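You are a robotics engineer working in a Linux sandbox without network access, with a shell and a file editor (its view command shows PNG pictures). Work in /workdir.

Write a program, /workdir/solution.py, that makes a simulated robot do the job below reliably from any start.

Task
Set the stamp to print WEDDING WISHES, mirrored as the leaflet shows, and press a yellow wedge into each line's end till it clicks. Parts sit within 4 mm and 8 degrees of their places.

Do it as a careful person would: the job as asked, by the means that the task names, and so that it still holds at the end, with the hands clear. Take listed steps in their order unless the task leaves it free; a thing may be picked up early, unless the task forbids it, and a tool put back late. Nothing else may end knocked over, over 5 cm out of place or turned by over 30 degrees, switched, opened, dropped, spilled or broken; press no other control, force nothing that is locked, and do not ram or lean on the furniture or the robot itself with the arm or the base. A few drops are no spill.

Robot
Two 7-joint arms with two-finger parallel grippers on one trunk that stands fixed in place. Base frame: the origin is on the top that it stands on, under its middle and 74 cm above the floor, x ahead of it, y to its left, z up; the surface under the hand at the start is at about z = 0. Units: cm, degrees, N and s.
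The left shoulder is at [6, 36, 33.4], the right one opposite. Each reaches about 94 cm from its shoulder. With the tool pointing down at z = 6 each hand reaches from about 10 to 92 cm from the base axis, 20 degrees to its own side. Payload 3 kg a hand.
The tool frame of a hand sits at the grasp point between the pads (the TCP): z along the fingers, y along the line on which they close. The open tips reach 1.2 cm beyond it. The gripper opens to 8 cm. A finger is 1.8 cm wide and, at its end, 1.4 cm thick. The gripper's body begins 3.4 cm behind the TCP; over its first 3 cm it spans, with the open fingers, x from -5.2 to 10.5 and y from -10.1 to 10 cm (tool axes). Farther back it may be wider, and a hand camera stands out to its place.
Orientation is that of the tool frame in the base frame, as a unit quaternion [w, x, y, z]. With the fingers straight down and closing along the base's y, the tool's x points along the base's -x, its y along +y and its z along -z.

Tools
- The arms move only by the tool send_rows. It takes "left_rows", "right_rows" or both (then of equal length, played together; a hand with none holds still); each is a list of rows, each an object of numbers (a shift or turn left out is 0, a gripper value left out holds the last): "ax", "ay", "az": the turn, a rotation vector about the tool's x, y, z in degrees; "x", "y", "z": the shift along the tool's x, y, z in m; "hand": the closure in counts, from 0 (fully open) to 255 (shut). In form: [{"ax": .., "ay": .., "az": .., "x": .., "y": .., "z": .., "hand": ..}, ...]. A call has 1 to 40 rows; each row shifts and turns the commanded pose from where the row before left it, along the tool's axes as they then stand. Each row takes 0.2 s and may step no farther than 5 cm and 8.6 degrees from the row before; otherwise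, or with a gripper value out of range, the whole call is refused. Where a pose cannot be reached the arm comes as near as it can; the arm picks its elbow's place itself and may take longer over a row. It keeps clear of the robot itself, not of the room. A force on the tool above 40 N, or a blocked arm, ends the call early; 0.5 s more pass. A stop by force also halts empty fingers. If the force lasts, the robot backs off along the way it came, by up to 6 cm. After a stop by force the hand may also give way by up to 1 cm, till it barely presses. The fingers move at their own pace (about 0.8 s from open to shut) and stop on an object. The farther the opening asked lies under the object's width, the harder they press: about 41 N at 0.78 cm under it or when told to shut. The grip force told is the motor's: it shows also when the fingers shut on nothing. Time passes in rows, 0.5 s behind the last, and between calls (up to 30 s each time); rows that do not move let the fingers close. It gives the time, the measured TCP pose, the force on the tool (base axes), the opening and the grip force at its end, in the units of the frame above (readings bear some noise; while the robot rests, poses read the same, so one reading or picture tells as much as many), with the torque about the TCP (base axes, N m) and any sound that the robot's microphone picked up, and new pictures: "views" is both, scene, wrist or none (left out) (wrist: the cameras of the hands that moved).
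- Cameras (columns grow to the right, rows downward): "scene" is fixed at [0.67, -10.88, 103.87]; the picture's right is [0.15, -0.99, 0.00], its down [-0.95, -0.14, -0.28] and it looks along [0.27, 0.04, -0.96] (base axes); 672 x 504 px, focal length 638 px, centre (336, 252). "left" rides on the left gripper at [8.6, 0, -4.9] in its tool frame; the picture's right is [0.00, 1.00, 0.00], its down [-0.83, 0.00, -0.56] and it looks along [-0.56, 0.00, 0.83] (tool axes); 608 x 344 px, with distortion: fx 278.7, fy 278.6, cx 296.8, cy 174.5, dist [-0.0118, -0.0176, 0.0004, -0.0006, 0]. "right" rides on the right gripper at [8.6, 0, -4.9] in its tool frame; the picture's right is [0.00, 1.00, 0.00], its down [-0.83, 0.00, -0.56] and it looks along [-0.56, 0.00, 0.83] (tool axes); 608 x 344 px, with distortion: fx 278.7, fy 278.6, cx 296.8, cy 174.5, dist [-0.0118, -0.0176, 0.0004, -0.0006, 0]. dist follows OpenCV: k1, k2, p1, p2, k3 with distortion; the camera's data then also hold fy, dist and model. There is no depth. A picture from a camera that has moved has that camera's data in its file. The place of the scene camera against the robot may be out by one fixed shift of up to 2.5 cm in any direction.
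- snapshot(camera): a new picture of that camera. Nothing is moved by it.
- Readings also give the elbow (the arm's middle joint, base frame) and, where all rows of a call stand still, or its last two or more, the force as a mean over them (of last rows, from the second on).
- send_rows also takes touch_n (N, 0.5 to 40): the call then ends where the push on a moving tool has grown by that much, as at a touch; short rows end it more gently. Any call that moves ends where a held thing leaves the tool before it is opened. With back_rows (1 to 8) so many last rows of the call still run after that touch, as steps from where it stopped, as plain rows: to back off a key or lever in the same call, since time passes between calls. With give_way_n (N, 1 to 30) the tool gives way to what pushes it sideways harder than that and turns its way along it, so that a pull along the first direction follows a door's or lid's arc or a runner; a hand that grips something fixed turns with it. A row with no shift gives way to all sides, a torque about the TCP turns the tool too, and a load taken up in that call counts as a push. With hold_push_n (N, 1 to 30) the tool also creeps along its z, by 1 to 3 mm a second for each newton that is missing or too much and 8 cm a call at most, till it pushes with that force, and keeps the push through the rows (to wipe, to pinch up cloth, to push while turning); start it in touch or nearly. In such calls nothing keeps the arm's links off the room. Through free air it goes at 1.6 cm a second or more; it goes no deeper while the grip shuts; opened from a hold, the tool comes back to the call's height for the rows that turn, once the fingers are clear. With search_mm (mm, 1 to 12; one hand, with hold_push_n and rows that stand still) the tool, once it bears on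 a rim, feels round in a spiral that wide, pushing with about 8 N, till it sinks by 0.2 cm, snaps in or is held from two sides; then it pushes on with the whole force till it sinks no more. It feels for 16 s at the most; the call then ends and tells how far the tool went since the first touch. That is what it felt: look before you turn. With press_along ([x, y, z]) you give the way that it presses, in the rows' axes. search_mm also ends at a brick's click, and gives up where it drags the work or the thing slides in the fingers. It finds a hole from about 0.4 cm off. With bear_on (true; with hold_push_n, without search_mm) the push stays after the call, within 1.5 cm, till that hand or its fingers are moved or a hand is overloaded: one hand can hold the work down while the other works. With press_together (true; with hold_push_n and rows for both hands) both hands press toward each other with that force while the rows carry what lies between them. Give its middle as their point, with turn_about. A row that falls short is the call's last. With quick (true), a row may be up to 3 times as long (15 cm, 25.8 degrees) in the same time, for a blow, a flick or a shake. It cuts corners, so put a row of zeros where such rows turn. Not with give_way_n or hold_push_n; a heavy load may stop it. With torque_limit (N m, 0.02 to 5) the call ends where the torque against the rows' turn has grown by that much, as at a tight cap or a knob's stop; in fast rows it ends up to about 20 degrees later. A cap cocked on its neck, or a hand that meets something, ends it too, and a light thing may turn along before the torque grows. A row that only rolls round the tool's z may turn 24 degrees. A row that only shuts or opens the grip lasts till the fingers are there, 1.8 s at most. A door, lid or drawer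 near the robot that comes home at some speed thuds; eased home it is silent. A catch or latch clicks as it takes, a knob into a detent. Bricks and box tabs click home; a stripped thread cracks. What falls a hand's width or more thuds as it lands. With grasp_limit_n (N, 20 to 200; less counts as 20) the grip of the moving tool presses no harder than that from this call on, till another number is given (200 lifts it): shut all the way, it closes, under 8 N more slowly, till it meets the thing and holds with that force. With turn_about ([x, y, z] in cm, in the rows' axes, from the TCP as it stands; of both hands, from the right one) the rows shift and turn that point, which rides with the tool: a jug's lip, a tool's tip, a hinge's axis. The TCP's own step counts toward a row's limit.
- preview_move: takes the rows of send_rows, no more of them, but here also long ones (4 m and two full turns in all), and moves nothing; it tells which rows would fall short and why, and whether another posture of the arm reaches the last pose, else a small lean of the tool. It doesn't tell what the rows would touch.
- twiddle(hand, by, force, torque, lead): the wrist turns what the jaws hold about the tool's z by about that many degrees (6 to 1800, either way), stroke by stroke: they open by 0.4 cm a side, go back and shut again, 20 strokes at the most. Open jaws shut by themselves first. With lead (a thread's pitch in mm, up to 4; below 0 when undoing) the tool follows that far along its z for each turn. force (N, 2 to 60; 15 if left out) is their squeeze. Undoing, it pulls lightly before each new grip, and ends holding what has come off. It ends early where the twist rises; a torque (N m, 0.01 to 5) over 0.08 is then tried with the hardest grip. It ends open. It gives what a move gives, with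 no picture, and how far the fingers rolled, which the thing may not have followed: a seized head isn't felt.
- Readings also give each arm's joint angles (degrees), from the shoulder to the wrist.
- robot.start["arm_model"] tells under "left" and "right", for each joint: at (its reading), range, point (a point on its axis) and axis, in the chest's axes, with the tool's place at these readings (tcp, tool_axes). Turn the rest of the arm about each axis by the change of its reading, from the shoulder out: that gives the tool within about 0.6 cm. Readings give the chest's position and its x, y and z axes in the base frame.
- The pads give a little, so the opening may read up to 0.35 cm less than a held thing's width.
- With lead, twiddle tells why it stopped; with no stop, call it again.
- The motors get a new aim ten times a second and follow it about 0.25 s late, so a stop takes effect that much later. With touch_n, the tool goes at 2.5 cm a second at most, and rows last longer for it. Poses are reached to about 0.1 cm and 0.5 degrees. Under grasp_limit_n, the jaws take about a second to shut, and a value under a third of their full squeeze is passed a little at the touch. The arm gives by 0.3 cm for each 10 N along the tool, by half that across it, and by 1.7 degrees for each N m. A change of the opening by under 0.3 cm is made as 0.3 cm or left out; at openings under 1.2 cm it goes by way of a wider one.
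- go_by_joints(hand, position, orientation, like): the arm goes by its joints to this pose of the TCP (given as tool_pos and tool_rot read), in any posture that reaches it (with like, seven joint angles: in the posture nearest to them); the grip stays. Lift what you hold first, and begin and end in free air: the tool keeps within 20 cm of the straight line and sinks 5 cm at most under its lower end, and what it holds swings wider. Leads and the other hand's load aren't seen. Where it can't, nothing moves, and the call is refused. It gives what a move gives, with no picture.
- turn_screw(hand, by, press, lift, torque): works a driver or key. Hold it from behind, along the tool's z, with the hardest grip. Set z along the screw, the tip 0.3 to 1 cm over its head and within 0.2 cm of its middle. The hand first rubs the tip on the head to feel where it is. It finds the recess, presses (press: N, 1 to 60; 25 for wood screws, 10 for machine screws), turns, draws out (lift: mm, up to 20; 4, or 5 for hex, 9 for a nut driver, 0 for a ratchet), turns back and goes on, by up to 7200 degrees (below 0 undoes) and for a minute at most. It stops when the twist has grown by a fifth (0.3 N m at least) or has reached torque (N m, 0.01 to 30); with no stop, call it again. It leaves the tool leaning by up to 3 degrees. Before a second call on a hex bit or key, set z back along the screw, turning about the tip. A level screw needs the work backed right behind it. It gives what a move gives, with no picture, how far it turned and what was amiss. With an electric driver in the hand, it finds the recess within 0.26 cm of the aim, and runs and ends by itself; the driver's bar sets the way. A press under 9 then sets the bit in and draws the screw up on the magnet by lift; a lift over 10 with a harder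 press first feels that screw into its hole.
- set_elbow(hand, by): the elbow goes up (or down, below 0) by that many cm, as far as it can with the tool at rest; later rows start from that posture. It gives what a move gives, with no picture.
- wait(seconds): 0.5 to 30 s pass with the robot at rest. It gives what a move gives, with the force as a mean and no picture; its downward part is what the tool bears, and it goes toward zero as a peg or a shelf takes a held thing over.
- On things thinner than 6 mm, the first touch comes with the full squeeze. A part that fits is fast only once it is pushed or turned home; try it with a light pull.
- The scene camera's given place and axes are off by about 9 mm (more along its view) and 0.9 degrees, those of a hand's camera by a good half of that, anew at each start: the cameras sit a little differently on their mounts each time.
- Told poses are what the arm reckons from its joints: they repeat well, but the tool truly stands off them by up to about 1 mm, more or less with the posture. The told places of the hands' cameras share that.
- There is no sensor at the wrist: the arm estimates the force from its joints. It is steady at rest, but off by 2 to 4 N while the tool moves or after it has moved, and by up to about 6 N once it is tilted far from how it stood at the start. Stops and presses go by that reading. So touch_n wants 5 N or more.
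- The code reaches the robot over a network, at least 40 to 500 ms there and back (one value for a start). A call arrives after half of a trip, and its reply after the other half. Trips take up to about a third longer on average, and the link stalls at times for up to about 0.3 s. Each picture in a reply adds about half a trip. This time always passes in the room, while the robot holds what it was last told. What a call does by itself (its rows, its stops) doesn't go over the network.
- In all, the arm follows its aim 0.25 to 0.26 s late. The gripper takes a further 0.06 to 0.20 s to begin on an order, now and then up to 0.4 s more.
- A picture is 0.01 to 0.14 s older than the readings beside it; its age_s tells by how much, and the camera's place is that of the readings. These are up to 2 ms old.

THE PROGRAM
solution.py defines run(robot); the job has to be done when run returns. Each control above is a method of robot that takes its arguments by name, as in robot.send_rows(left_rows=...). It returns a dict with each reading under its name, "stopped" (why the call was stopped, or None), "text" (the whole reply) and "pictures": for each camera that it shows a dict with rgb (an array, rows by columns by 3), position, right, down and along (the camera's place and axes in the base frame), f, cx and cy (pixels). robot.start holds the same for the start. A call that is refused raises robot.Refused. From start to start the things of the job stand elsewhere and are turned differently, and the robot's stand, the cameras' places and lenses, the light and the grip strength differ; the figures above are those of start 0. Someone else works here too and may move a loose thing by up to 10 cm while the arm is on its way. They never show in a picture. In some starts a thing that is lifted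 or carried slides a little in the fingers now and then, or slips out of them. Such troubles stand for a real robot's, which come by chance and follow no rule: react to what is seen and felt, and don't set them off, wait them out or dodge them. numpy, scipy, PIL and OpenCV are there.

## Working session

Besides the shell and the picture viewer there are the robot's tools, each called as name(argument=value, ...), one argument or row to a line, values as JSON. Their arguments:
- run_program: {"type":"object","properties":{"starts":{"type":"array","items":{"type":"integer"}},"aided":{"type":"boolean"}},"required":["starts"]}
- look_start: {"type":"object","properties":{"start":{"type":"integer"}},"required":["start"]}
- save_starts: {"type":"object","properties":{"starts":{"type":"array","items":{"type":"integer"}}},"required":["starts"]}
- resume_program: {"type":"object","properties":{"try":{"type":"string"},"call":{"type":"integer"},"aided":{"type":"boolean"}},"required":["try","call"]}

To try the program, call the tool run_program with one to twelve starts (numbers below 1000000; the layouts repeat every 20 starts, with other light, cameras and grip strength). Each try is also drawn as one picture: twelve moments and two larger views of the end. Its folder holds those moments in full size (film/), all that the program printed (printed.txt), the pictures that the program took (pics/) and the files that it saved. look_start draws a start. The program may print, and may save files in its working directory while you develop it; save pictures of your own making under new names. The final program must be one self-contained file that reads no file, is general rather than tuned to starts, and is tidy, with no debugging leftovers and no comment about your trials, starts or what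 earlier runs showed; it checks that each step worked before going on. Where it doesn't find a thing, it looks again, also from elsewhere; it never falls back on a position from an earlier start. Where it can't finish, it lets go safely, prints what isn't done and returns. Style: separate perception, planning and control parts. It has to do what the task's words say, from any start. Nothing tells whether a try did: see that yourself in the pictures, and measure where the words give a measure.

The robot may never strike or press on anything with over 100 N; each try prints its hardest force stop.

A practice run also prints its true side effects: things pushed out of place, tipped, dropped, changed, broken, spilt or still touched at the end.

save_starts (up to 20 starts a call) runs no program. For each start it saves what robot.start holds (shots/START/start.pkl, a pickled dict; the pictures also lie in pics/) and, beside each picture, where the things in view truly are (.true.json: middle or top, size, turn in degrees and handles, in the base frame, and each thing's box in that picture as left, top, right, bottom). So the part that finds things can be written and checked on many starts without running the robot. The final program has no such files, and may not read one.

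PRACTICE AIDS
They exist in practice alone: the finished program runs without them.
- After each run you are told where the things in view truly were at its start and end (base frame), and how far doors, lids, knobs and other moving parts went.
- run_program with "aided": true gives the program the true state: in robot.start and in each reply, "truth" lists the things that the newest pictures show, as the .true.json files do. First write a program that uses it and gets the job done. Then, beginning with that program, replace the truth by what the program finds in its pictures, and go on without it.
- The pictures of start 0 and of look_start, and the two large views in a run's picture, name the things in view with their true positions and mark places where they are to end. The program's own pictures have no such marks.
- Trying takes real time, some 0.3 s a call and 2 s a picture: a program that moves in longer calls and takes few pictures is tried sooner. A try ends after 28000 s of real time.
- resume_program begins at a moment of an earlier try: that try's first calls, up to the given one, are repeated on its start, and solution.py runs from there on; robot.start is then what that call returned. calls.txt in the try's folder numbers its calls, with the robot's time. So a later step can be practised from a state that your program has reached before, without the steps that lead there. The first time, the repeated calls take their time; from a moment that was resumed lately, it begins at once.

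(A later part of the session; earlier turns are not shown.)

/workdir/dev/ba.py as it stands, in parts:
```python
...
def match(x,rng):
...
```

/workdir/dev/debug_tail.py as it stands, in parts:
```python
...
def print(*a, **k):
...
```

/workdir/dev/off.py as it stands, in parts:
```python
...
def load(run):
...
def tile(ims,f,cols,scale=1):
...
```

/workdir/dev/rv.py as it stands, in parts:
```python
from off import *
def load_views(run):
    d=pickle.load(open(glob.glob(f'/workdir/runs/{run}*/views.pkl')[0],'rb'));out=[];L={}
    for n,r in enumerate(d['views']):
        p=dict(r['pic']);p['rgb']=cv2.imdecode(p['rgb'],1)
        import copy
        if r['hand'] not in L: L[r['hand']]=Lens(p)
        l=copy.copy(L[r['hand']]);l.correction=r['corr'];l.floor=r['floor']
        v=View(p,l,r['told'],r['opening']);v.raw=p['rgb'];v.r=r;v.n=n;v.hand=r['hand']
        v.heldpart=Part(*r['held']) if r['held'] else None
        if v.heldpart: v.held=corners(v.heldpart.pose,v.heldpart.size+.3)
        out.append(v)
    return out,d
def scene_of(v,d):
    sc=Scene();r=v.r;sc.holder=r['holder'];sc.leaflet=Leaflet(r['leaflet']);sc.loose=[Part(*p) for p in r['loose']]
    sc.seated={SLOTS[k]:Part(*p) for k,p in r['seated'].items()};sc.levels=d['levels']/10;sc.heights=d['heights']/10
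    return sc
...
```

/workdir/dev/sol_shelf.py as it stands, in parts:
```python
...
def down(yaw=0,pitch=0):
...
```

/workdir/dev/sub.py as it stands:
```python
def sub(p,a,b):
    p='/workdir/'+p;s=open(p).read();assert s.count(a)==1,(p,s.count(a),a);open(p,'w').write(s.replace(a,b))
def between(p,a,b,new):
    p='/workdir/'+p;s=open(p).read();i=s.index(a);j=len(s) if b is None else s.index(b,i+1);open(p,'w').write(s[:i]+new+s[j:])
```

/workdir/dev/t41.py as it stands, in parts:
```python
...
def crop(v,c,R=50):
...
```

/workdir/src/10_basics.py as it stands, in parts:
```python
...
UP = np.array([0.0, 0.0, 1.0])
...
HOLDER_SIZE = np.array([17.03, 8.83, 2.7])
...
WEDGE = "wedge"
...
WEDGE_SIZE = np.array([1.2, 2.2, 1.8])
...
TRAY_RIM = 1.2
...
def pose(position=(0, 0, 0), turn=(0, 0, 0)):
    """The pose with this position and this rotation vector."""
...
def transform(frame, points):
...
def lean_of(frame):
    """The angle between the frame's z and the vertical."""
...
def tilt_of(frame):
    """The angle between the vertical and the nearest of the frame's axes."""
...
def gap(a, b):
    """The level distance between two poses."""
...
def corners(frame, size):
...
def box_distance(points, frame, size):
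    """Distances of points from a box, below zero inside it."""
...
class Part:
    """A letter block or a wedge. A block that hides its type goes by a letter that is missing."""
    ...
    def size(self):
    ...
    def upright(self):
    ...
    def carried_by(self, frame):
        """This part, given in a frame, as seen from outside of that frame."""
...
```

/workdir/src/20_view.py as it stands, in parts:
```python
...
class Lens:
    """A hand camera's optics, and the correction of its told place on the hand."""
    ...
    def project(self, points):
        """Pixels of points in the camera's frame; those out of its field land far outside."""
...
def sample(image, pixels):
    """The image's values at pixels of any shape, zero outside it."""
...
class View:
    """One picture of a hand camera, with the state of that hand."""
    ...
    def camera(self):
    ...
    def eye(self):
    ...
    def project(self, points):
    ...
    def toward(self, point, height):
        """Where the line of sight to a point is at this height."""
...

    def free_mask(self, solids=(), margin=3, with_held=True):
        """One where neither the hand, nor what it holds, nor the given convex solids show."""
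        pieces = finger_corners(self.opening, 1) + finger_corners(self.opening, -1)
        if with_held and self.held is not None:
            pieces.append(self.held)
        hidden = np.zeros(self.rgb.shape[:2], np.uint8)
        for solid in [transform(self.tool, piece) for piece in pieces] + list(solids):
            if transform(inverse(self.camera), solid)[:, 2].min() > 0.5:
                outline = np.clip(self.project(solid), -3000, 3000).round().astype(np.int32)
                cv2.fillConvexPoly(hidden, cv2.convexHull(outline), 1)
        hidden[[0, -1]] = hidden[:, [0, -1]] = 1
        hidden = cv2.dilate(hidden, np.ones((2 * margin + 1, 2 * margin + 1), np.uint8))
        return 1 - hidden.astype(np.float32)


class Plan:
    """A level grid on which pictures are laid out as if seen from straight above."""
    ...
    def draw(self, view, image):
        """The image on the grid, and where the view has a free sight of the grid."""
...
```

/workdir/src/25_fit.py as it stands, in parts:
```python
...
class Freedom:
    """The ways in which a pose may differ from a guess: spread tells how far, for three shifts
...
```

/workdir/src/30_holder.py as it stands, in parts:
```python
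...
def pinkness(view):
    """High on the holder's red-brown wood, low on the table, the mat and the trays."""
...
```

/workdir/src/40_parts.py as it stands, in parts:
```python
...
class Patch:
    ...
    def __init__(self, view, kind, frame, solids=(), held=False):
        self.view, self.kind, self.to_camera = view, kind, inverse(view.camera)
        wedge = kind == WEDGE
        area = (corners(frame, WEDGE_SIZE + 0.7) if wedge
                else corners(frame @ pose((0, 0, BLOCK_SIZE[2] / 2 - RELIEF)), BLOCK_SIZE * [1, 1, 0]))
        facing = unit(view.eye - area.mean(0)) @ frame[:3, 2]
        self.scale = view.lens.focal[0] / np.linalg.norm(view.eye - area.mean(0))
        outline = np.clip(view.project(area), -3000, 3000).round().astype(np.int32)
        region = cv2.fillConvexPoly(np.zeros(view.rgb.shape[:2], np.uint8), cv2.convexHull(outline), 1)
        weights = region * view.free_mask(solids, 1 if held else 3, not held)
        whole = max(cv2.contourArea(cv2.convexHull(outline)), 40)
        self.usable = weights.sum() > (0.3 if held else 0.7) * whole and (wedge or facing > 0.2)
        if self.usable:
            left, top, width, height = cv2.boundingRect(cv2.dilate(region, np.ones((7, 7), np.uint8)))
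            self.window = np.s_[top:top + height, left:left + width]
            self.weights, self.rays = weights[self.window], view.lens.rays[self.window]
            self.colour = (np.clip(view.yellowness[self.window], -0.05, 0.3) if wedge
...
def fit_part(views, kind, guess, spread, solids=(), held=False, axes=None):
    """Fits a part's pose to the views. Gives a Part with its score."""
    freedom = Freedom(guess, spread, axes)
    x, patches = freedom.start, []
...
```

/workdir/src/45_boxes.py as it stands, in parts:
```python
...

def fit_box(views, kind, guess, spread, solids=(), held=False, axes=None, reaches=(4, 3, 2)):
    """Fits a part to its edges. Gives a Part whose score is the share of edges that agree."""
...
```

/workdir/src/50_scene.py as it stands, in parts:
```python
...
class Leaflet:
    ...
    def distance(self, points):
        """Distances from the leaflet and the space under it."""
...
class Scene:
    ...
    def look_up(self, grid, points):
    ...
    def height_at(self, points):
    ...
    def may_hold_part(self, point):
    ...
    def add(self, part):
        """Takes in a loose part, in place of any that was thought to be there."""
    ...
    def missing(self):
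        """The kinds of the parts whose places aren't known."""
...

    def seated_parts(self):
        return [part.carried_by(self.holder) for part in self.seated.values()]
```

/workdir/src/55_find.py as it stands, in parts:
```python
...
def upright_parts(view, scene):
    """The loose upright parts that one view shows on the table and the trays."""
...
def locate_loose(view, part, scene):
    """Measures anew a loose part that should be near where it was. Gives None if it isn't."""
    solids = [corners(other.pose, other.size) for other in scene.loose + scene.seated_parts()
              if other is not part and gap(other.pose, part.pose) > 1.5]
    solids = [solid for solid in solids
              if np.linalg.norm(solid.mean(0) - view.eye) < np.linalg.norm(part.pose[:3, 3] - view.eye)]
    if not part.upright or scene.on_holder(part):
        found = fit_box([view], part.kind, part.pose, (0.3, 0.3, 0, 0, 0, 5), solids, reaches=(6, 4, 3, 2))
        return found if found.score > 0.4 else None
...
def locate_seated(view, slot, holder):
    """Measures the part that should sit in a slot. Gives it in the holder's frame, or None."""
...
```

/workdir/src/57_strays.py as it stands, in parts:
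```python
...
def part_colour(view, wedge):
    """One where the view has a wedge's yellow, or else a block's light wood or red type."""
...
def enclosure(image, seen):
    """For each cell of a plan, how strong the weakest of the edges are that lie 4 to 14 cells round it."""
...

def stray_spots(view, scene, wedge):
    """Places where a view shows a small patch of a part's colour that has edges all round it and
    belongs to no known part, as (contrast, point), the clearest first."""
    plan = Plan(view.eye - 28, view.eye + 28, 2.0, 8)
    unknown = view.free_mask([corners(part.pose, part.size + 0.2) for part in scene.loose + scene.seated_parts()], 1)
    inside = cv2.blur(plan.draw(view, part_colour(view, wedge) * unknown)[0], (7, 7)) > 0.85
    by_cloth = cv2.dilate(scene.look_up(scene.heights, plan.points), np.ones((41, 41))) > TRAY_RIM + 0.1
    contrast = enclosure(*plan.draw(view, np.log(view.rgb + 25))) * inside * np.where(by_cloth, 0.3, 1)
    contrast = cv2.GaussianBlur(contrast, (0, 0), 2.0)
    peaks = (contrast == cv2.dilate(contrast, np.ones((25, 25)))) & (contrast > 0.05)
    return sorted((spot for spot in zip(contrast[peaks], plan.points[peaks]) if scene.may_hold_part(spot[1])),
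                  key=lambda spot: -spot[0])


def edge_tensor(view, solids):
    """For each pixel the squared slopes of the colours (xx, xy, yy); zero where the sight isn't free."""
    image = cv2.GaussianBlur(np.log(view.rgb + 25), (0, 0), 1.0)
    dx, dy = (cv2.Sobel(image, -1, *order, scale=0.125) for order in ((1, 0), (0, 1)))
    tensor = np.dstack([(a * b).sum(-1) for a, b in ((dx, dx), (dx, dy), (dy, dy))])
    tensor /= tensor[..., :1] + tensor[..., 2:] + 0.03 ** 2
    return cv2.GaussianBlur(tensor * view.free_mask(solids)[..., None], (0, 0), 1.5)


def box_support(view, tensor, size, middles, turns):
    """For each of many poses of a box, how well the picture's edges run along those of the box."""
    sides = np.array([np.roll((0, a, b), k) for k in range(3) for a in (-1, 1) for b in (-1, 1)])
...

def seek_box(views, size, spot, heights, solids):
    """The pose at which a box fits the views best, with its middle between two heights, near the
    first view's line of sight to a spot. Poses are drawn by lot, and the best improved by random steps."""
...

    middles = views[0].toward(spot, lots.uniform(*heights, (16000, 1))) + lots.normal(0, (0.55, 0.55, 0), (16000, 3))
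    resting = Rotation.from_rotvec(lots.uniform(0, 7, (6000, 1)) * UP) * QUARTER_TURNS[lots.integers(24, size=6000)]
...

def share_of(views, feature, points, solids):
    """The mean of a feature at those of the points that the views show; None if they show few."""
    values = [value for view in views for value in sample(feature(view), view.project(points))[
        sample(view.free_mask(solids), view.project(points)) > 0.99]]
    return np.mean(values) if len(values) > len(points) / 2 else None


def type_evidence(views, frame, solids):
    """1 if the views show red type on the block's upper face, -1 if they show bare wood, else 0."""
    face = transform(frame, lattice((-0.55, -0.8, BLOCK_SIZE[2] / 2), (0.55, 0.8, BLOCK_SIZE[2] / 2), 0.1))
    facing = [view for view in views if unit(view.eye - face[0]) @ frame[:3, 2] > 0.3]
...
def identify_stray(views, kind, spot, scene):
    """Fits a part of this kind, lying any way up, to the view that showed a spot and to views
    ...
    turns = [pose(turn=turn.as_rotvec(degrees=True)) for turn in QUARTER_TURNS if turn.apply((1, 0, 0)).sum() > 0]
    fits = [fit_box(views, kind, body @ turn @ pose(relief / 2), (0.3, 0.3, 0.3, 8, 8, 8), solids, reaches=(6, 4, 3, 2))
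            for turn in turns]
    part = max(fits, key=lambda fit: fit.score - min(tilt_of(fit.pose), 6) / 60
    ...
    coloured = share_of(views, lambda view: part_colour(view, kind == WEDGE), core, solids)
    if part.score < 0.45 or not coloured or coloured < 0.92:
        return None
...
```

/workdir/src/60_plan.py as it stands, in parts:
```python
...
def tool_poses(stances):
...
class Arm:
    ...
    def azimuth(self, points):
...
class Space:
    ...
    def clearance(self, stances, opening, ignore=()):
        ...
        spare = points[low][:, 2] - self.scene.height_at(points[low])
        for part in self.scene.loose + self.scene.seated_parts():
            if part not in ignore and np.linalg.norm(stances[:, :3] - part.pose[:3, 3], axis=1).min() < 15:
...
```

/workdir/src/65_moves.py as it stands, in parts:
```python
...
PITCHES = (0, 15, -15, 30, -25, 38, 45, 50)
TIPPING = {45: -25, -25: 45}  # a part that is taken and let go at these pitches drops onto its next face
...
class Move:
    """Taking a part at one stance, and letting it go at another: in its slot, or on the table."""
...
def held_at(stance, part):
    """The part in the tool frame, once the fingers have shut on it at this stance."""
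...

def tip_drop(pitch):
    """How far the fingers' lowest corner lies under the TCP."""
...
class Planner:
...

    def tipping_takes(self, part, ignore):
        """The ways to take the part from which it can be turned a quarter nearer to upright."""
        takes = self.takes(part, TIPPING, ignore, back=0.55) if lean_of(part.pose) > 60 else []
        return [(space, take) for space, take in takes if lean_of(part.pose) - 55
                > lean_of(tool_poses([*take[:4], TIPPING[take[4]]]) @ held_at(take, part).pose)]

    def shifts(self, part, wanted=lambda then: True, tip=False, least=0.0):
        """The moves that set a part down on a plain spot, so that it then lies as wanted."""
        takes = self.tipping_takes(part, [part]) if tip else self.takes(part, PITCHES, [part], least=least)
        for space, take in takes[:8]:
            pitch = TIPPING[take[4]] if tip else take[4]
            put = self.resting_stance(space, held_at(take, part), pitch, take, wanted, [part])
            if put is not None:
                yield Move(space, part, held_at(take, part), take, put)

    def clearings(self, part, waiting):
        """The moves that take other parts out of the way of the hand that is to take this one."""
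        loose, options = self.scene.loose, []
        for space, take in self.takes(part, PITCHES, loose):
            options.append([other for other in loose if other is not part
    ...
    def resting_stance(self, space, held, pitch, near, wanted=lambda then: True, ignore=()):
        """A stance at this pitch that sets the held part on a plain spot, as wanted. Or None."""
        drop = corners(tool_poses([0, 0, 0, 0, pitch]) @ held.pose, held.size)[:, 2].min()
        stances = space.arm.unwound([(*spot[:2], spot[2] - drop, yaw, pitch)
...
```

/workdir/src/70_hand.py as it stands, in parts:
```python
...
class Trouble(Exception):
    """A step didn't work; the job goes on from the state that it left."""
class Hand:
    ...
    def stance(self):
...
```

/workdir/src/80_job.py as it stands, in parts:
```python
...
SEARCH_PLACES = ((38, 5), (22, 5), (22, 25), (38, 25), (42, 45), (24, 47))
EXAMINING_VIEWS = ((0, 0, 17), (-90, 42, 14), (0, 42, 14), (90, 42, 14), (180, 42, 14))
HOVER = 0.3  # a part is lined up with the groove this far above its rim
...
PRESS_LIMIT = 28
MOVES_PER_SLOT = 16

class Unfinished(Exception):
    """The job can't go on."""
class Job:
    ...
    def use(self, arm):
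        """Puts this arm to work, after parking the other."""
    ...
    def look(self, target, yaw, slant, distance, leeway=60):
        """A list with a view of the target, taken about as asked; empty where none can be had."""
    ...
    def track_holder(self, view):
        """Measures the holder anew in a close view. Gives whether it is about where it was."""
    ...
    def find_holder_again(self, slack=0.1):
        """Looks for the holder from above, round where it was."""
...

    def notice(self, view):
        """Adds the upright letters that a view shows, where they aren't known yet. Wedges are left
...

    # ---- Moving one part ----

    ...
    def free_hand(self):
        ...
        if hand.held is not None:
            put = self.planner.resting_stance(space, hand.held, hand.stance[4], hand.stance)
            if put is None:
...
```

```bash
cd /workdir/dev; cp -r ../src ../tmp/src_v19; cat > e1.py <<'E'
from sub import *
# view: solids in front
sub('src/20_view.py','''    def free_mask(self, solids=(), margin=3, with_held=True):''','''    def before(self, point, solids):
        """Those of the solids that are nearer to the eye than a point."""
        return [solid for solid in solids if np.linalg.norm(solid.mean(0) - self.eye) < np.linalg.norm(point - self.eye)]

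    def free_mask(self, solids=(), margin=3, with_held=True):''')
sub('src/40_parts.py','view.free_mask(solids, 1 if held else 3, not held)','view.free_mask(view.before(frame[:3, 3], solids), 1 if held else 3, not held)')
sub('src/45_boxes.py','view.free_mask(solids, 1 if held else 3, not held)','view.free_mask(view.before(guess[:3, 3], solids))')
sub('src/45_boxes.py','solids=(), held=False, axes=None, reaches=(4, 3, 2)):','solids, reaches=(6, 4, 3, 2)):')
sub('src/45_boxes.py','Freedom(guess, spread, axes)','Freedom(guess, spread)')
sub('src/55_find.py','''    solids = [corners(other.pose, other.size) for other in scene.loose + scene.seated_parts()
              if other is not part and gap(other.pose, part.pose) > 1.5]
    solids = [solid for solid in solids
              if np.linalg.norm(solid.mean(0) - view.eye) < np.linalg.norm(part.pose[:3, 3] - view.eye)]
''','''    solids = [corners(other.pose, other.size) for other in scene.parts() if gap(other.pose, part.pose) > 1.5]
''')
sub('src/55_find.py','(0.3, 0.3, 0, 0, 0, 5), solids, reaches=(6, 4, 3, 2))','(0.3, 0.3, 0, 0, 0, 5), solids)')
between('src/50_scene.py','    def seated_parts(self):',None,'''    def parts(self):
        """All known parts, in the base frame."""
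        return self.loose + [part.carried_by(self.holder) for part in self.seated.values()]


''')
sub('src/60_plan.py','self.scene.loose + self.scene.seated_parts()','self.scene.parts()')
between('src/57_strays.py','def stray_spots(','def box_support','''def stray_spots(view, scene, wedge):
    """Places where a view shows a small patch of a part's colour that has edges all round it and
    belongs to no known thing, as (contrast, point)."""
    plan = Plan(view.eye - 28, view.eye + 28, 2.0, 8)
    unknown = view.free_mask([corners(part.pose, part.size + 0.2) for part in scene.parts()], 1)
    unknown *= (pinkness(view) < 0.055) | (cv2.dilate(view.redness, np.ones((7, 7))) > 0.3)
    inside = cv2.blur(plan.draw(view, part_colour(view, wedge) * unknown)[0], (7, 7)) > 0.85
    by_cloth = cv2.dilate(scene.look_up(scene.heights, plan.points), np.ones((41, 41))) > TRAY_RIM + 0.1
    contrast = enclosure(*plan.draw(view, np.log(view.rgb + 25))) * inside * np.where(by_cloth, 0.3, 1)
    contrast = cv2.GaussianBlur(contrast, (0, 0), 2.0)
    peaks = (contrast == cv2.dilate(contrast, np.ones((25, 25)))) & (contrast > 0.05)
    return [(strength, spot) for strength, spot in zip(contrast[peaks], plan.points[peaks])
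            if scene.may_hold_part(spot) and scene.leaflet.distance(np.linspace(spot, view.eye, 30)).min() > 0]


def edge_tensor(view):
    """For each pixel the squared slopes of the colours (xx, xy, yy); zero where the sight isn't free."""
    image = cv2.GaussianBlur(np.log(view.rgb + 25), (0, 0), 1.0)
    dx, dy = (cv2.Sobel(image, -1, *order, scale=0.125) for order in ((1, 0), (0, 1)))
    tensor = np.dstack([(a * b).sum(-1) for a, b in ((dx, dx), (dx, dy), (dy, dy))])
    tensor /= tensor[..., :1] + tensor[..., 2:] + 0.03 ** 2
    return cv2.GaussianBlur(tensor * view.free_mask()[..., None], (0, 0), 1.5)


''')
between('src/57_strays.py','def seek_box(','    middles = views[0]','''def seek_box(views, size, spot, heights, others):
    """The pose at which a box fits the views best, with its middle between two heights, near the
    first view's line of sight to a spot, and outside the other parts. Poses are drawn by lot,
    and the best of them are improved by random steps."""
    lots = np.random.default_rng(0)
    tensors = [edge_tensor(view) for view in views]

    def support(middles, turns):
        clash = sum(box_distance(middles, other.pose, other.size) < size.min() / 2 - 0.25 for other in others)
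        return sum(box_support(view, tensor, size, middles, turns) for view, tensor in zip(views, tensors)) - 10 * clash

''')
between('src/57_strays.py','def share_of(','def type_evidence','''def share_of(views, feature, points, solids):
    """The mean of a feature at those of the points that the views show; None if they show few."""
    values = []
    for view in views:
        pixels, free = view.project(points), view.free_mask(view.before(points.mean(0), solids))
        values += list(sample(feature(view), pixels)[sample(free, pixels) > 0.99])
    return np.mean(values) if len(values) > len(points) / 2 else None


''')
sub('src/57_strays.py','for part in scene.loose + scene.seated_parts()]','for part in scene.parts()]')
sub('src/57_strays.py','spot, heights, solids)\n    turns','spot, heights, scene.parts())\n    turns')
sub('src/57_strays.py','''(0.3, 0.3, 0.3, 8, 8, 8), solids, reaches=(6, 4, 3, 2))
            for turn in turns]''','''(0.3, 0.3, 0.3, 8, 8, 8), solids) for turn in turns]''')
E
python3 e1.py; grep -n "seated_parts\|fit_box" ../src/*.py; cat t44.py
```

```text
../src/45_boxes.py:22:def fit_box(views, kind, guess, spread, solids, reaches=(6, 4, 3, 2)):
../src/55_find.py:29:    fine = fit_box([view], WEDGE, rough.pose, spread, solids, reaches=(3, 2.5, 2))
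../src/55_find.py:71:        found = fit_box([view], part.kind, part.pose, (0.3, 0.3, 0, 0, 0, 5), solids)
../src/57_strays.py:110:    fits = [fit_box(views, kind, body @ turn @ pose(relief / 2), (0.3, 0.3, 0.3, 8, 8, 8), solids) for turn in turns]
from t43 import *
ims=[];F=[]
for run in sys.argv[1:]:
    V,d,S_=strays(run);SV=[v for v in V if v.r.get('tag')=='search']
    for c,t,vs in S_:
        sc=scene_of(vs[0],d);kind=WEDGE if 'wedge' in t['name'] else t['name'][7].upper();res=[]
        for sv in SV:
            for s,p in stray_spots(sv,sc,kind==WEDGE):
                if s>.15 and np.linalg.norm(sv.project(p)-sv.project(c))<20:
                    f=identify_stray([sv]+vs[1:],kind,p,sc);res.append(f"{np.linalg.norm(f.pose[:3,3]-c):.2f}/{lean_of(f.pose):.0f}/s{f.score:.2f}/c{f.colour or 0:.2f}")
        print(kind,len(vs),t['tilt'],*res)
        T=[t for v in vs for t in v.r['truth']]
        for w in (0,1):
            for s,p in stray_spots(vs[0],sc,w):
                if np.linalg.norm(p[:2]-c[:2])<8 and not any(np.linalg.norm(p[:2]-t['centre'][:2])<2 and (('wedge' if w else 'block') in t['name']) for t in T):
                    f=identify_stray(vs,WEDGE if w else 'D',p,sc);F.append((f.score,f.colour or 0,w,s,draw(vs[0],f)))
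F.sort(key=lambda f:-f[0]);print(len(F),[tuple(round(float(x),2) for x in f[:4]) for f in F[:20]])
tile([f[4] for f in F[:20]],'/workdir/tmp/g.png',10,.8)
```

```bash
cd /workdir/dev; cat > t55.py <<'E'
from t41 import *
import re
from multiprocessing import Pool
def unknown(v,sc,T):
    return [t for t in T if ('block' in t['name'] or 'wedge' in t['name']) and not any(np.linalg.norm(p.pose[:3,3]-t['centre'])<.9 for p in sc.parts())]
def one(run):
    V,d=load_views(run);out=[]
    for l in open(f'/workdir/runs/{run}/log.txt'):
        m=re.match(r'  = identify_stray \(([^)]*)\) (\S+)',l)
        if not m: continue
        vs=[V[int(x)] for x in re.findall(r'\d+',m.group(1))];sc=scene_of(vs[1],d)
        aim=vs[1].eye+vs[1].camera[:3,2]*(vs[1].eye[2]-2)/-vs[1].camera[2,2]
        T={(t['name'],*t['centre']):t for v in vs for t in v.r['truth']}.values()
        U=[t for t in unknown(vs[1],sc,T) if np.linalg.norm(np.array(t['centre'][:2])-aim[:2])<3]
        kind=sc.missing()[0]
        if U:
            c=np.array(U[0]['centre']);res=[]
            for off in ((0,0,0),(.8,0,0),(0,-.8,0)):
                f=identify_stray(vs,kind,c+off,sc);res.append('None' if f is None else f"{np.linalg.norm(f.pose[:3,3]-c):.2f}/{lean_of(f.pose):.0f}/s{f.score:.2f}")
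            out.append(f"{run} v{vs[1].n} {kind} z{c[2]} tilt{U[0]['tilt']} was {m.group(2)[:4]} now {res}")
        else:
            f=identify_stray(vs,kind,aim,sc)
            out.append('.' if f is None else f"FALSE {run} v{vs[1].n} {f.pose[:3,3].round(1)} {f.score:.2f}")
    return out
if __name__=='__main__':
    for o in Pool(8).map(one,sys.argv[1:]):
        print('\n'.join(x for x in o if x!='.'));print('true negatives',o.count('.'))
E
nproc; OMP_NUM_THREADS=1 python3 t55.py 019_start{117,213,221,222,223,225,227,228}
```

```text
2
Still running in the background as job /tmp/bash_jobs.1000/78ccac0e479c (pid 5937).
```

```bash
cd /workdir/dev; cat > e2.py <<'E'
from sub import *
sub('src/65_moves.py','''def tip_drop(pitch):''','''def landing(held, pitch):
    """How a part that is given in the tool frame is turned when the hand has this pitch."""
    return tool_poses([0, 0, 0, 0, pitch]) @ held.pose


def flat_pitch(held):
    """The hand's pitch at which the held part has a face turned straight down."""
    return min(range(min(PITCHES), max(PITCHES) + 1), key=lambda pitch: tilt_of(landing(held, pitch)))


def tip_drop(pitch):''')
between('src/65_moves.py','    def tipping_takes(','    def clearings(','''    def tipping_takes(self, part, ignore):
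        """The ways to take a lying part from which it can be turned a quarter nearer to upright."""
        lying = lean_of(part.pose) > 60 and tilt_of(part.pose) < 8
        takes = self.takes(part, TIPPING, ignore, back=0.55) if lying else []
        return [(space, take) for space, take in takes
                if lean_of(landing(held_at(take, part), TIPPING[take[4]])) < lean_of(part.pose) - 55]

    def shifts(self, part, wanted=lambda then: True, tip=False, least=0.0):
        """The moves that set a part down on a plain spot, so that it then lies as wanted.
        Those that leave it nearest to upright come first."""
        takes = self.tipping_takes(part, [part]) if tip else self.takes(part, PITCHES, [part], least=least)
        options = [(space, take, held_at(take, part)) for space, take in takes[:8]]
        options = [(space, take, held, TIPPING[take[4]] if tip else flat_pitch(held)) for space, take, held in options]
        for space, take, held, pitch in sorted(options, key=lambda option: round(lean_of(landing(*option[2:])) / 90)):
            put = self.resting_stance(space, held, pitch, take, wanted, [part])
            if put is not None:
                yield Move(space, part, held, take, put)

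''')
sub('src/65_moves.py','corners(tool_poses([0, 0, 0, 0, pitch]) @ held.pose, held.size)','corners(landing(held, pitch), held.size)')
sub('src/80_job.py','resting_stance(space, hand.held, hand.stance[4], hand.stance)','resting_stance(space, hand.held, flat_pitch(hand.held), hand.stance)')
sub('src/80_job.py','''EXAMINING_VIEWS = ((0, 0, 17), (-90, 42, 14), (0, 42, 14), (90, 42, 14), (180, 42, 14))''','''EXAMINING_VIEWS = ((0, 0, 17), (-90, 42, 14), (0, 42, 14), (90, 42, 14), (180, 42, 14),  # the first five to be had
                   (-70, -28, 20), (70, -28, 20), (0, -28, 20), (-50, 25, 20), (50, 25, 20))''')
sub('src/80_job.py','MOVES_PER_SLOT = 16','MOVES_PER_SLOT = 20')
E
python3 e2.py
```

```text
(no output)
```

```bash
cat /tmp/bash_jobs.1000/78ccac0e479c/stdout /tmp/bash_jobs.1000/78ccac0e479c/stderr; top -bn1 | head -18; free -m
```

```text
2
top - 18:25:55 up  5:37,  0 users,  load average: 0.00, 0.18, 0.71
Tasks: 91 total, 1 running, 90 sleep, 0 d-sleep, 0 stopped, 0 zombie
%Cpu(s):  0.0 us,  0.0 sy,  0.0 ni,100.0 id,  0.0 wa,  0.0 hi,  0.0 si,  0.0 st 
MiB Mem :   3984.7 total,   1642.0 free,   2431.1 used,     71.4 buff/cache     
MiB Swap:      0.0 total,      0.0 free,      0.0 used.   1553.6 avail Mem 

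  PID USER      PR  NI    VIRT    RES    SHR S  %CPU  %MEM     TIME+ COMMAND
    1 root      10 -10   66504  13852   9996 S   0.0   0.3   1:34.61 process_a+
    2 root      20   0       0      0      0 S   0.0   0.0   0:00.01 kthreadd
    3 root      20   0       0      0      0 S   0.0   0.0   0:00.00 pool_work+
    4 root       0 -20       0      0      0 I   0.0   0.0   0:00.00 kworker/R+
    5 root       0 -20       0      0      0 I   0.0   0.0   0:00.00 kworker/R+
    6 root       0 -20       0      0      0 I   0.0   0.0   0:00.00 kworker/R+
    7 root       0 -20       0      0      0 I   0.0   0.0   0:00.00 kworker/R+
    8 root       0 -20       0      0      0 I   0.0   0.0   0:00.00 kworker/R+
   10 root       0 -20       0      0      0 I   0.0   0.0   0:00.00 kworker/0+
   13 root       0 -20       0      0      0 I   0.0   0.0   0:00.00 kworker/R+
   14 root      20   0       0      0      0 S   0.0   0.0   0:00.06 ksoftirqd+
               total        used        free      shared  buff/cache   available
Mem:            3984        2431        1641          13          71        1553
Swap:              0           0           0
```

```bash
kill -- -$(cat /tmp/bash_jobs.1000/78ccac0e479c/pid); cd /workdir/dev; python3 - <<'E'
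from sub import *
between('dev/rv.py','def load_views','def scene_of','''import copy,functools
class Lazy:
    def __init__(s,d): s.d=d;s.L={};s.get=functools.lru_cache(24)(s.make)
    def __len__(s): return len(s.d['views'])
    def __getitem__(s,k):
        if isinstance(k,slice): return [s.get(i) for i in range(len(s))[k]]
        return s.get(range(len(s))[k])
    def make(s,n):
        r=s.d['views'][n];p=dict(r['pic']);p['rgb']=cv2.imdecode(p['rgb'],1)
        if r['hand'] not in s.L: s.L[r['hand']]=Lens(p)
        l=copy.copy(s.L[r['hand']]);l.correction=r['corr'];l.floor=r['floor']
        v=View(p,l,r['told'],r['opening']);v.raw=p['rgb'];v.r=r;v.n=n;v.hand=r['hand']
        v.heldpart=Part(*r['held']) if r['held'] else None
        if v.heldpart: v.held=corners(v.heldpart.pose,v.heldpart.size+.3)
        return v
def load_views(run):
    d=pickle.load(open(glob.glob(f'/workdir/runs/{run}*/views.pkl')[0],'rb'));return Lazy(d),d
''')
sub('dev/t55.py','Pool(8).map(one,sys.argv[1:])','map(one,sys.argv[1:])')
E
timeout 570 python3 -u t55.py 019_start{117,213,221,222,223,225,227,228}
```

```text
019_start117 v31 W z0.9 tilt90 was W[42 now ['0.11/90/s0.68', '0.12/90/s0.67', '0.12/90/s0.69']
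true negatives 2
019_start213 v30 D z3.3 tilt47 was D[34 now ['0.05/48/s0.74', '0.05/48/s0.73', '0.05/48/s0.74']
true negatives 0
019_start221 v39 N z3.2 tilt137 was N[39 now ['0.15/139/s0.69', '0.16/139/s0.68', '0.15/139/s0.69']
019_start221 v48 N z1.4 tilt136 was N[27 now ['0.10/138/s0.77', '0.11/138/s0.75', '0.10/138/s0.76']
019_start221 v57 N z1.4 tilt136 was N[28 now ['0.13/138/s0.76', '0.13/138/s0.73', '0.13/138/s0.74']
019_start221 v66 N z1.4 tilt136 was N[28 now ['0.09/137/s0.71', '0.08/137/s0.77', '0.09/137/s0.71']
019_start221 v75 N z1.4 tilt136 was N[28 now ['0.12/137/s0.76', '0.12/138/s0.76', '0.12/137/s0.78']
019_start221 v84 N z1.4 tilt136 was N[28 now ['0.10/137/s0.74', '0.09/137/s0.74', '0.10/138/s0.75']
019_start221 v93 N z1.4 tilt136 was N[27 now ['0.09/138/s0.73', '0.08/138/s0.73', '0.07/138/s0.74']
019_start221 v102 N z1.4 tilt136 was N[27 now ['0.07/138/s0.80', '0.07/138/s0.78', '0.07/138/s0.79']
019_start221 v111 N z1.4 tilt136 was N[28 now ['0.10/137/s0.78', '0.10/137/s0.79', '0.10/137/s0.78']
019_start221 v120 N z1.4 tilt136 was N[27 now ['0.16/138/s0.81', '0.16/138/s0.81', '0.16/138/s0.80']
019_start221 v129 N z1.4 tilt136 was N[27 now ['0.12/137/s0.75', '0.12/138/s0.81', '0.12/138/s0.77']
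019_start221 v138 N z1.4 tilt136 was N[27 now ['0.12/138/s0.75', '0.11/138/s0.77', '0.13/138/s0.73']
019_start221 v147 N z1.1 tilt180 was N[26 now ['0.17/180/s0.62', '0.16/180/s0.62', '0.17/180/s0.59']
019_start221 v157 N z0.9 tilt90 was N[18 now ['0.14/90/s0.93', '0.14/90/s0.90', '0.14/90/s0.90']
true negatives 0
019_start222 v31 D z3.4 tilt66 was D[27 now ['0.07/65/s0.72', '0.07/65/s0.72', '0.07/65/s0.72']
019_start222 v40 D z1.1 tilt90 was D[39 now ['0.13/90/s0.59', '0.12/90/s0.56', '0.13/90/s0.62']
019_start222 v65 W z1.6 tilt118 was W[37 now ['0.09/117/s0.64', '0.09/119/s0.61', '0.09/117/s0.67']
019_start222 v74 W z0.9 tilt90 was W[38 now ['0.11/90/s0.61', '0.11/90/s0.58', '0.10/90/s0.55']
019_start222 v97 H z4.6 tilt37 was None now ['0.04/38/s0.62', '0.04/38/s0.57', '0.04/38/s0.61']
019_start222 v121 H z4.6 tilt37 was None now ['0.06/37/s0.60', '0.07/38/s0.56', '0.06/37/s0.59']
019_start222 v149 H z4.6 tilt37 was H[29 now ['0.13/38/s0.56', '0.13/38/s0.56', '0.12/39/s0.56']
019_start222 v271 S z5.1 tilt0 was None now ['0.09/0/s0.61', '0.09/0/s0.58', '0.11/0/s0.63']
true negatives 21
019_start223 v26 E z1.3 tilt90 was E[38 now ['0.04/90/s0.82', '0.04/90/s0.83', '0.05/90/s0.79']
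019_start223 v52 I z2.9 tilt0 was I[36 now ['0.13/0/s0.68', '0.13/0/s0.69', '0.13/0/s0.69']
019_start223 v80 S z1.5 tilt180 was S[24 now ['0.12/90/s0.91', '0.12/90/s0.91', '0.12/90/s0.91']
019_start223 v101 S z1.1 tilt90 was S[27 now ['0.12/90/s0.77', '0.12/90/s0.79', '0.12/90/s0.81']
019_start223 v119 wedge z1.3 tilt180 was wedg now ['0.11/180/s0.86', '0.11/180/s0.83', '0.10/180/s0.79']
019_start223 v126 wedge z0.6 tilt90 was None now ['None', 'None', 'None']
019_start223 v148 wedge z0.6 tilt90 was wedg now ['0.13/90/s0.76', '0.13/90/s0.76', '0.13/90/s0.78']
019_start223 v158 wedge z0.9 tilt0 was wedg now ['0.08/0/s0.71', '0.07/0/s0.72', '0.08/0/s0.71']
true negatives 1
019_start225 v22 W z1.3 tilt90 was W[29 now ['0.09/90/s0.83', '0.09/90/s0.83', '0.09/90/s0.82']
019_start225 v37 D z1.3 tilt90 was D[33 now ['0.11/90/s0.70', '0.11/90/s0.77', '0.11/90/s0.78']
019_start225 v76 S z3.5 tilt124 was S[35 now ['0.15/125/s0.79', '0.15/125/s0.79', '0.15/124/s0.80']
019_start225 v85 S z1.4 tilt136 was S[28 now ['0.06/138/s0.82', '0.08/138/s0.73', '0.08/138/s0.76']
019_start225 v103 S z1.4 tilt136 was S[28 now ['0.14/138/s0.75', '0.14/138/s0.75', '0.13/137/s0.75']
019_start225 v112 S z1.1 tilt180 was S[27 now ['0.11/180/s0.72', '0.10/180/s0.74', '0.12/180/s0.75']
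019_start225 v121 S z0.9 tilt90 was S[24 now ['0.17/90/s0.74', '0.18/90/s0.74', '0.17/90/s0.72']
019_start225 v138 wedge z0.6 tilt90 was None now ['None', 'None', 'None']
019_start225 v155 wedge z0.6 tilt90 was wedg now ['0.09/90/s0.83', '0.09/90/s0.83', '0.09/90/s0.83']
019_start225 v166 wedge z0.9 tilt0 was wedg now ['0.12/0/s0.84', '0.11/0/s0.81', '0.11/0/s0.84']
true negatives 0

true negatives 22
019_start228 v40 N z5.1 tilt0 was None now ['0.13/90/s0.52', '0.09/0/s0.59', '0.09/0/s0.57']
019_start228 v75 N z5.1 tilt0 was None now ['0.08/0/s0.50', '0.09/0/s0.57', '0.09/0/s0.53']
019_start228 v151 W z3.0 tilt163 was W[30 now ['0.16/163/s0.77', '0.16/163/s0.77', '0.15/163/s0.79']
019_start228 v165 W z1.1 tilt180 was W[39 now ['0.08/180/s0.64', '0.09/180/s0.68', '0.10/180/s0.66']
019_start228 v270 W z0.9 tilt90 was W[46 now ['0.11/90/s0.69', '0.11/90/s0.68', '0.10/90/s0.69']
019_start228 v404 H z5.1 tilt0 was None now ['0.13/0/s0.55', '0.12/0/s0.54', '0.13/0/s0.53']
true negatives 54
```

```bash
cd /workdir/dev; cat > t56.py <<'E'
from t41 import *
ims=[]
for run,k in (('019_start223',126),('019_start225',138)):
    V,d=load_views(run);vs=V[k:k+5];sc=scene_of(vs[0],d);print(sc.missing())
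    c=np.array([t for t in vs[0].r['truth'] if 'wedge' in t['name'] and t['tilt']==90][0]['centre']);print(c,[(p.kind,p.pose[:3,3].round(1)) for p in sc.loose])
    ims+=[crop(v,c,65) for v in vs]
    print([round(float(sample(v.yellowness,v.project(c)[None])[0]),2) for v in vs])
    body=seek_box(vs,WEDGE_SIZE,c,(.5,2.3),sc.parts());print(body[:3,3])
    f=fit_box(vs,WEDGE,body,(.3,.3,.3,8,8,8),[]);print(f.score,f.pose[:3,3],identify_stray(vs,WEDGE,c,sc))
tile(ims,'/workdir/tmp/g.png',5,1.9)
E
python3 t56.py; cd ..; grep -n "identify_stray\|examine_spots" runs/019_start223/log.txt | tail -12 | cut -c1-150
```

```text
['wedge']
[25.  -2.5  0.6] []
[0.52, 0.52, 0.58, 0.37, 0.27]
[24.9058271  -2.35704718  0.55103583]
0.8827586206896552 [24.92786014 -2.40610237  0.58977149] None
['wedge']
[39.1 -8.2  0.6] []
[0.48, 0.61, 0.47, 0.23, 0.47]
[38.97041962 -8.214374    0.51314334]
0.925 [39.01285327 -8.16152737  0.58982625] None
1199:> examine_spots  (view116, view117, view118) True 0.17
1211:  = identify_stray (view117, view119, view120, view121) wedge[28.61, -26.55, 1.33] turn[164.4, 73.2, -0.0] s0.85 [0.9s]
1250:> examine_spots  (view123, view124, view125) False 0.17
1251:> examine_spots  (view123, view124, view125) True 0.17
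1271:  = identify_stray (view123, view126, view127, view128, view129, view130) None [1.4s]
1292:  = identify_stray (view123, view131, view132, view133, view134, view135) None [1.4s]
1342:> examine_spots  (view136, view137, view138, view139, view140, view141, view142, view143, view144, view145, view146, view147) False 0.12
1343:> examine_spots  (view136, view137, view138, view139, view140, view141, view142, view143, view144, view145, view146, view147) True 0.12
1363:  = identify_stray (view142, view148, view149, view150, view151, view152) wedge[24.88, -2.44, 0.6] turn[-68.4, -69.8, -68.4] s0.76 [1.5s]
1408:> examine_spots  (view155, view156, view157) False 0.17
1409:> examine_spots  (view155, view156, view157) True 0.17
1427:  = identify_stray (view157, view158, view159, view160, view161, view162) wedge[30.44, -5.18, 0.94] turn[-0.0, -0.0, 120.2] s0.72 [1.6s]
```

View /workdir/tmp/g.png

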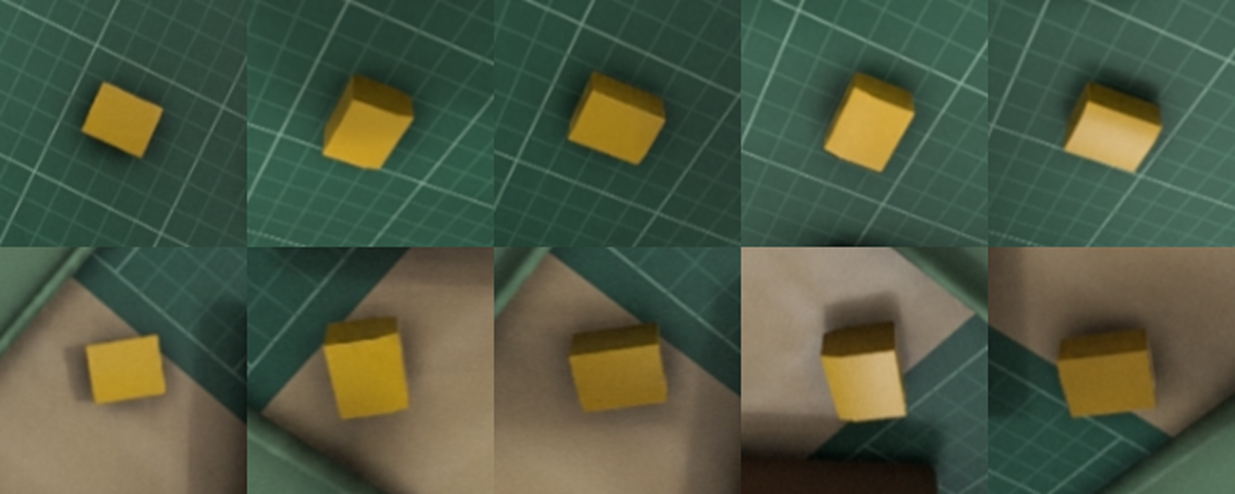

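```bash
cd /workdir/dev; cat > e3.py <<'E'
from sub import *
sub('src/57_strays.py','coloured < 0.92','coloured < 0.78')
between('src/80_job.py','    def notice(self, view):','    # ---- Moving one part','''    def inspect(self):
        """Looks down on the holder, and measures anew where it and the seated parts are.
        Gives the view, and the slots whose parts it doesn't show."""
        for slant in (0, 12, -12):
            top = transform(self.scene.holder, HOLDER_SIZE * UP)
            if top[1] * self.hand.arm.side < -12:
                self.use(self.space.other)
            for view in self.look(top, self.hand.arm.azimuth(top), slant, 22):
                if self.track_holder(view):
                    found = {slot: locate_seated(view, slot, self.scene.holder) for slot in self.scene.seated}
                    self.scene.seated.update({slot: part for slot, part in found.items() if part})
                    return view, [slot for slot, part in found.items() if not part]
            self.find_holder_again()
        raise Trouble("the holder doesn't show well")

    def notice(self, view):
        """Adds the upright letters that a view shows, where they aren't known yet. Wedges are left
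        out, since it takes views from all round to tell which way up one of them stands."""
        for part in upright_parts(view, self.scene):
            known = any(other.kind == part.kind and other.upright and gap(other.pose, part.pose) < 1
                        for other in self.scene.loose)
            if not known and part.kind != WEDGE:
                self.scene.add(part)

    def search(self):
        """Looks for the missing parts: round the hand first, then all over the table, twice."""
        arm, here = self.hand.arm, self.hand.stance[:3] * [1, 1, 0]
        near = [(arm, here + shift) for shift in ((2, 0, 0), (-7, 0, 0), (9, 0, 0))]
        everywhere = [(arm, np.array((x, y * arm.side, 0.0))) for arm in (arm, self.space.other) for x, y in SEARCH_PLACES]
        for places, slant, least in ((near, 0, 0.11), (everywhere, 0, 0.11), (near + everywhere, 22, 0.05)):
            views = []
            for arm, place in places:
                self.use(arm)
                for view in self.look(place, arm.azimuth(place), slant, 24):
                    self.notice(view)
                    views.append(view)
                if not self.scene.missing():
                    return
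            view, hidden = self.inspect()
            if hidden:
                self.examine(view, transform(self.scene.holder, np.mean([slot.pose[:3, 3] for slot in hidden], 0) + 2 * UP),
                             self.scene.missing()[0])
            for wedge in (False, True):
                self.examine_spots(views + [view], wedge, least, len(places))
            if not self.scene.missing():
                return
        raise Unfinished(f"can't find: {', '.join(self.scene.missing())}")

    def examine_spots(self, views, wedge, least, most):
        """Examines the likeliest spots that the views show, while blocks (or wedges) are missing."""
        def wanted():
            return [kind for kind in self.scene.missing() if (kind == WEDGE) == wedge]

        spots = [(contrast, view, spot) for view in (views if wanted() else [])
                 for contrast, spot in stray_spots(view, self.scene, wedge) if contrast > least]
        seen = []
        for _, view, spot in sorted(spots, key=lambda option: -option[0]):
            if wanted() and len(seen) < most and all(np.linalg.norm(spot - other) > 1.2 for other in seen):
                seen.append(spot)
                self.examine(view, view.toward(spot, self.scene.height_at(spot) + 1), wanted()[0])

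    def examine(self, view, spot, kind):
        """Looks from all round at a spot that a view showed, and adds the part that lies there."""
        if spot[1] * self.hand.arm.side < -12:
            self.use(self.space.other)
        closer = (close for yaw, slant, distance in EXAMINING_VIEWS
                  for close in self.look(spot, self.hand.arm.azimuth(spot) + yaw, slant, distance, 30))
        views = [view, *itertools.islice(closer, 5)]
        part = identify_stray(views, kind, spot, self.scene) if len(views) > 2 else None
        if part is not None:
            self.scene.loose.append(part)

''')
E
python3 e3.py; cat > t57.py <<'E'
from t41 import *
import re
from t55 import unknown
bad=[]
for run in sys.argv[1:]:
    V,d=load_views(run)
    for l in open(f'/workdir/runs/{run}/log.txt'):
        m=re.match(r'> examine_spots  \(([^)]*)\) (\S+)',l)
        if not m: continue
        ks=[int(x) for x in re.findall(r'\d+',m.group(1))];sc=scene_of(V[ks[-1]],d);wedge=m.group(2)=='True'
        if not any((k==WEDGE)==wedge for k in sc.missing()): continue
        T={t['name']+str(t['centre']):t for k in ks for t in V[k].r['truth']}.values();U=unknown(None,sc,T)
        sp=[(c,k,p) for k in ks for c,p in stray_spots(V[k],sc,wedge)];sp.sort(key=lambda s:-s[0]);seen=[];res=None
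        for c,k,p in sp:
            if any(np.linalg.norm(p-q)<1.2 for q in seen): continue
            seen.append(p)
            if any(np.linalg.norm(V[k].project(p)-V[k].project(np.array(t['centre'])))<20 for t in U): res=res or (len(seen),round(float(c),2))
            elif c>.11 and not res: bad.append((c,crop(V[k],p,32)))
        print(run[4:],ks[0],len(ks),sc.missing(),[t['centre'] for t in U],res,'n>.11:',sum(s[0]>.11 for s in sp))
bad.sort(key=lambda b:-b[0]);print(len(bad),[round(float(b[0]),2) for b in bad[:64:4]])
tile([b[1] for b in bad[:64]],'/workdir/tmp/g.png',16,1.5)
E
timeout 570 python3 -u t57.py 019_start{117,213,221,222,223,225,227,228}
```

```text
start117 20 3 ['W'] [[42.7, -5.2, 0.9]] (1, 0.22) n>.11: 2
start213 27 3 ['D'] [[34.0, -12.2, 3.3]] (1, 0.38) n>.11: 3
start221 36 3 ['N'] [[39.1, -4.3, 3.2]] (1, 0.33) n>.11: 3
start221 45 3 ['N'] [[27.9, -6.0, 1.4]] (1, 0.34) n>.11: 3
start221 54 3 ['N'] [[28.2, -6.1, 1.4]] (1, 0.32) n>.11: 4
start221 63 3 ['N'] [[28.1, -6.0, 1.4]] (1, 0.33) n>.11: 3
start221 72 3 ['N'] [[28.1, -6.0, 1.4]] (1, 0.33) n>.11: 3
start221 81 3 ['N'] [[28.0, -6.0, 1.4]] (1, 0.32) n>.11: 3
start221 90 3 ['N'] [[27.9, -6.1, 1.4]] (1, 0.32) n>.11: 3
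start221 99 3 ['N'] [[27.9, -6.0, 1.4]] (1, 0.33) n>.11: 3
start221 108 3 ['N'] [[28.1, -6.0, 1.4]] (1, 0.32) n>.11: 4
start221 117 3 ['N'] [[28.0, -6.1, 1.4]] (1, 0.33) n>.11: 4
start221 126 3 ['N'] [[27.8, -6.1, 1.4]] (1, 0.34) n>.11: 4
start221 135 3 ['N'] [[27.9, -6.1, 1.4]] (1, 0.33) n>.11: 3
start221 144 3 ['N'] [[26.7, -6.0, 1.1]] (1, 0.5) n>.11: 4
start221 154 3 ['N'] [[18.1, -3.6, 0.9]] (1, 0.57) n>.11: 4
start222 28 3 ['D'] [[27.7, 7.8, 3.4]] (1, 0.51) n>.11: 3
start222 37 3 ['D'] [[39.1, 0.4, 1.1]] (1, 0.25) n>.11: 3
start222 62 3 ['W'] [[37.2, -14.0, 1.6]] (1, 0.28) n>.11: 3
start222 71 3 ['W'] [[39.0, 1.2, 0.9]] (1, 0.24) n>.11: 2
start222 94 3 ['H'] [[29.1, 0.8, 4.6]] (1, 0.26) n>.11: 1
start222 102 12 ['H'] [[29.1, 0.8, 4.6]] None n>.11: 5
start222 136 13 ['H'] [[29.1, 0.8, 4.6]] (1, 0.29) n>.11: 4
start222 164 3 ['S'] [[31.3, 0.3, 5.1]] None n>.11: 0
start222 167 12 ['S'] [[31.3, 0.3, 5.1]] (1, 0.14) n>.11: 6
start222 196 13 ['S'] [[31.3, 0.3, 5.1]] (1, 0.36) n>.11: 4
start223 23 3 ['E'] [[38.5, 25.5, 1.3]] (1, 0.31) n>.11: 1
start223 49 3 ['I'] [[36.4, 7.0, 2.9]] (1, 0.46) n>.11: 3
start223 77 3 ['S'] [[24.7, 36.3, 1.5]] (1, 0.38) n>.11: 4
start223 98 3 ['S'] [[27.2, -5.6, 1.1]] (1, 0.5) n>.11: 3
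start223 116 3 ['wedge'] [[28.7, -26.6, 1.3]] (1, 0.28) n>.11: 3
start223 123 3 ['wedge'] [[25.0, -2.5, 0.6]] (1, 0.56) n>.11: 6
start223 136 12 ['wedge'] [[25.0, -2.5, 0.6]] (1, 0.51) n>.11: 7
start223 155 3 ['wedge'] [[30.5, -5.2, 0.9]] (1, 0.46) n>.11: 3
start225 19 3 ['W'] [[29.3, -19.9, 1.3]] (1, 0.41) n>.11: 3
start225 34 3 ['D'] [[33.4, -24.7, 1.3]] (1, 0.21) n>.11: 2
start225 73 3 ['S'] [[35.8, -2.8, 3.5]] (1, 0.32) n>.11: 3
start225 82 3 ['S'] [[28.1, -6.1, 1.4]] (1, 0.36) n>.11: 3
start225 100 3 ['S'] [[28.1, -6.0, 1.4]] (1, 0.34) n>.11: 3
start225 109 3 ['S'] [[27.5, -7.1, 1.1]] (1, 0.48) n>.11: 3
start225 118 3 ['S'] [[24.8, 2.0, 0.9]] (1, 0.57) n>.11: 3
start225 135 3 ['wedge'] [[39.1, -8.2, 0.6]] (1, 0.28) n>.11: 5
start225 143 12 ['wedge'] [[39.1, -8.2, 0.6]] (1, 0.31) n>.11: 5
start225 163 3 ['wedge'] [[24.4, 2.7, 0.9]] (1, 0.42) n>.11: 4
start227 18 3 ['I'] [[19.6, 38.8, 0.9]] None n>.11: 0
start227 21 12 ['I'] [[19.6, 38.8, 0.9]] (1, 0.25) n>.11: 5
start227 72 13 ['I'] [[19.6, 38.8, 0.9]] (3, 0.15) n>.11: 5
start228 37 3 ['N'] [[37.7, -12.1, 5.1]] (1, 0.26) n>.11: 3
start228 45 12 ['N'] [[37.7, -12.1, 5.1]] (3, 0.17) n>.11: 26
start228 113 13 ['N'] [[37.7, -12.1, 5.1]] (2, 0.31) n>.11: 26
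start228 148 3 ['W'] [[30.8, -11.6, 3.0]] (1, 0.61) n>.11: 3
start228 157 3 ['W'] [[39.8, -3.3, 1.1]] (1, 0.18) n>.11: 4
start228 171 3 ['W'] [[47.0, -2.4, 0.9]] (1, 0.15) n>.11: 4
start228 184 12 ['W'] [[47.0, -2.4, 0.9]] None n>.11: 24
start228 252 13 ['W'] [[47.0, -2.4, 0.9]] (1, 0.34) n>.11: 26
start228 294 3 ['H'] [[37.6, -15.8, 5.1]] (1, 0.13) n>.11: 1
start228 297 12 ['H'] [[37.6, -15.8, 5.1]] None n>.11: 24
start228 365 13 ['H'] [[37.6, -15.8, 5.1]] (6, 0.13) n>.11: 20
54 [0.34, 0.28, 0.21, 0.15, 0.14, 0.13, 0.13, 0.13, 0.12, 0.12, 0.12, 0.12, 0.12, 0.11]
```

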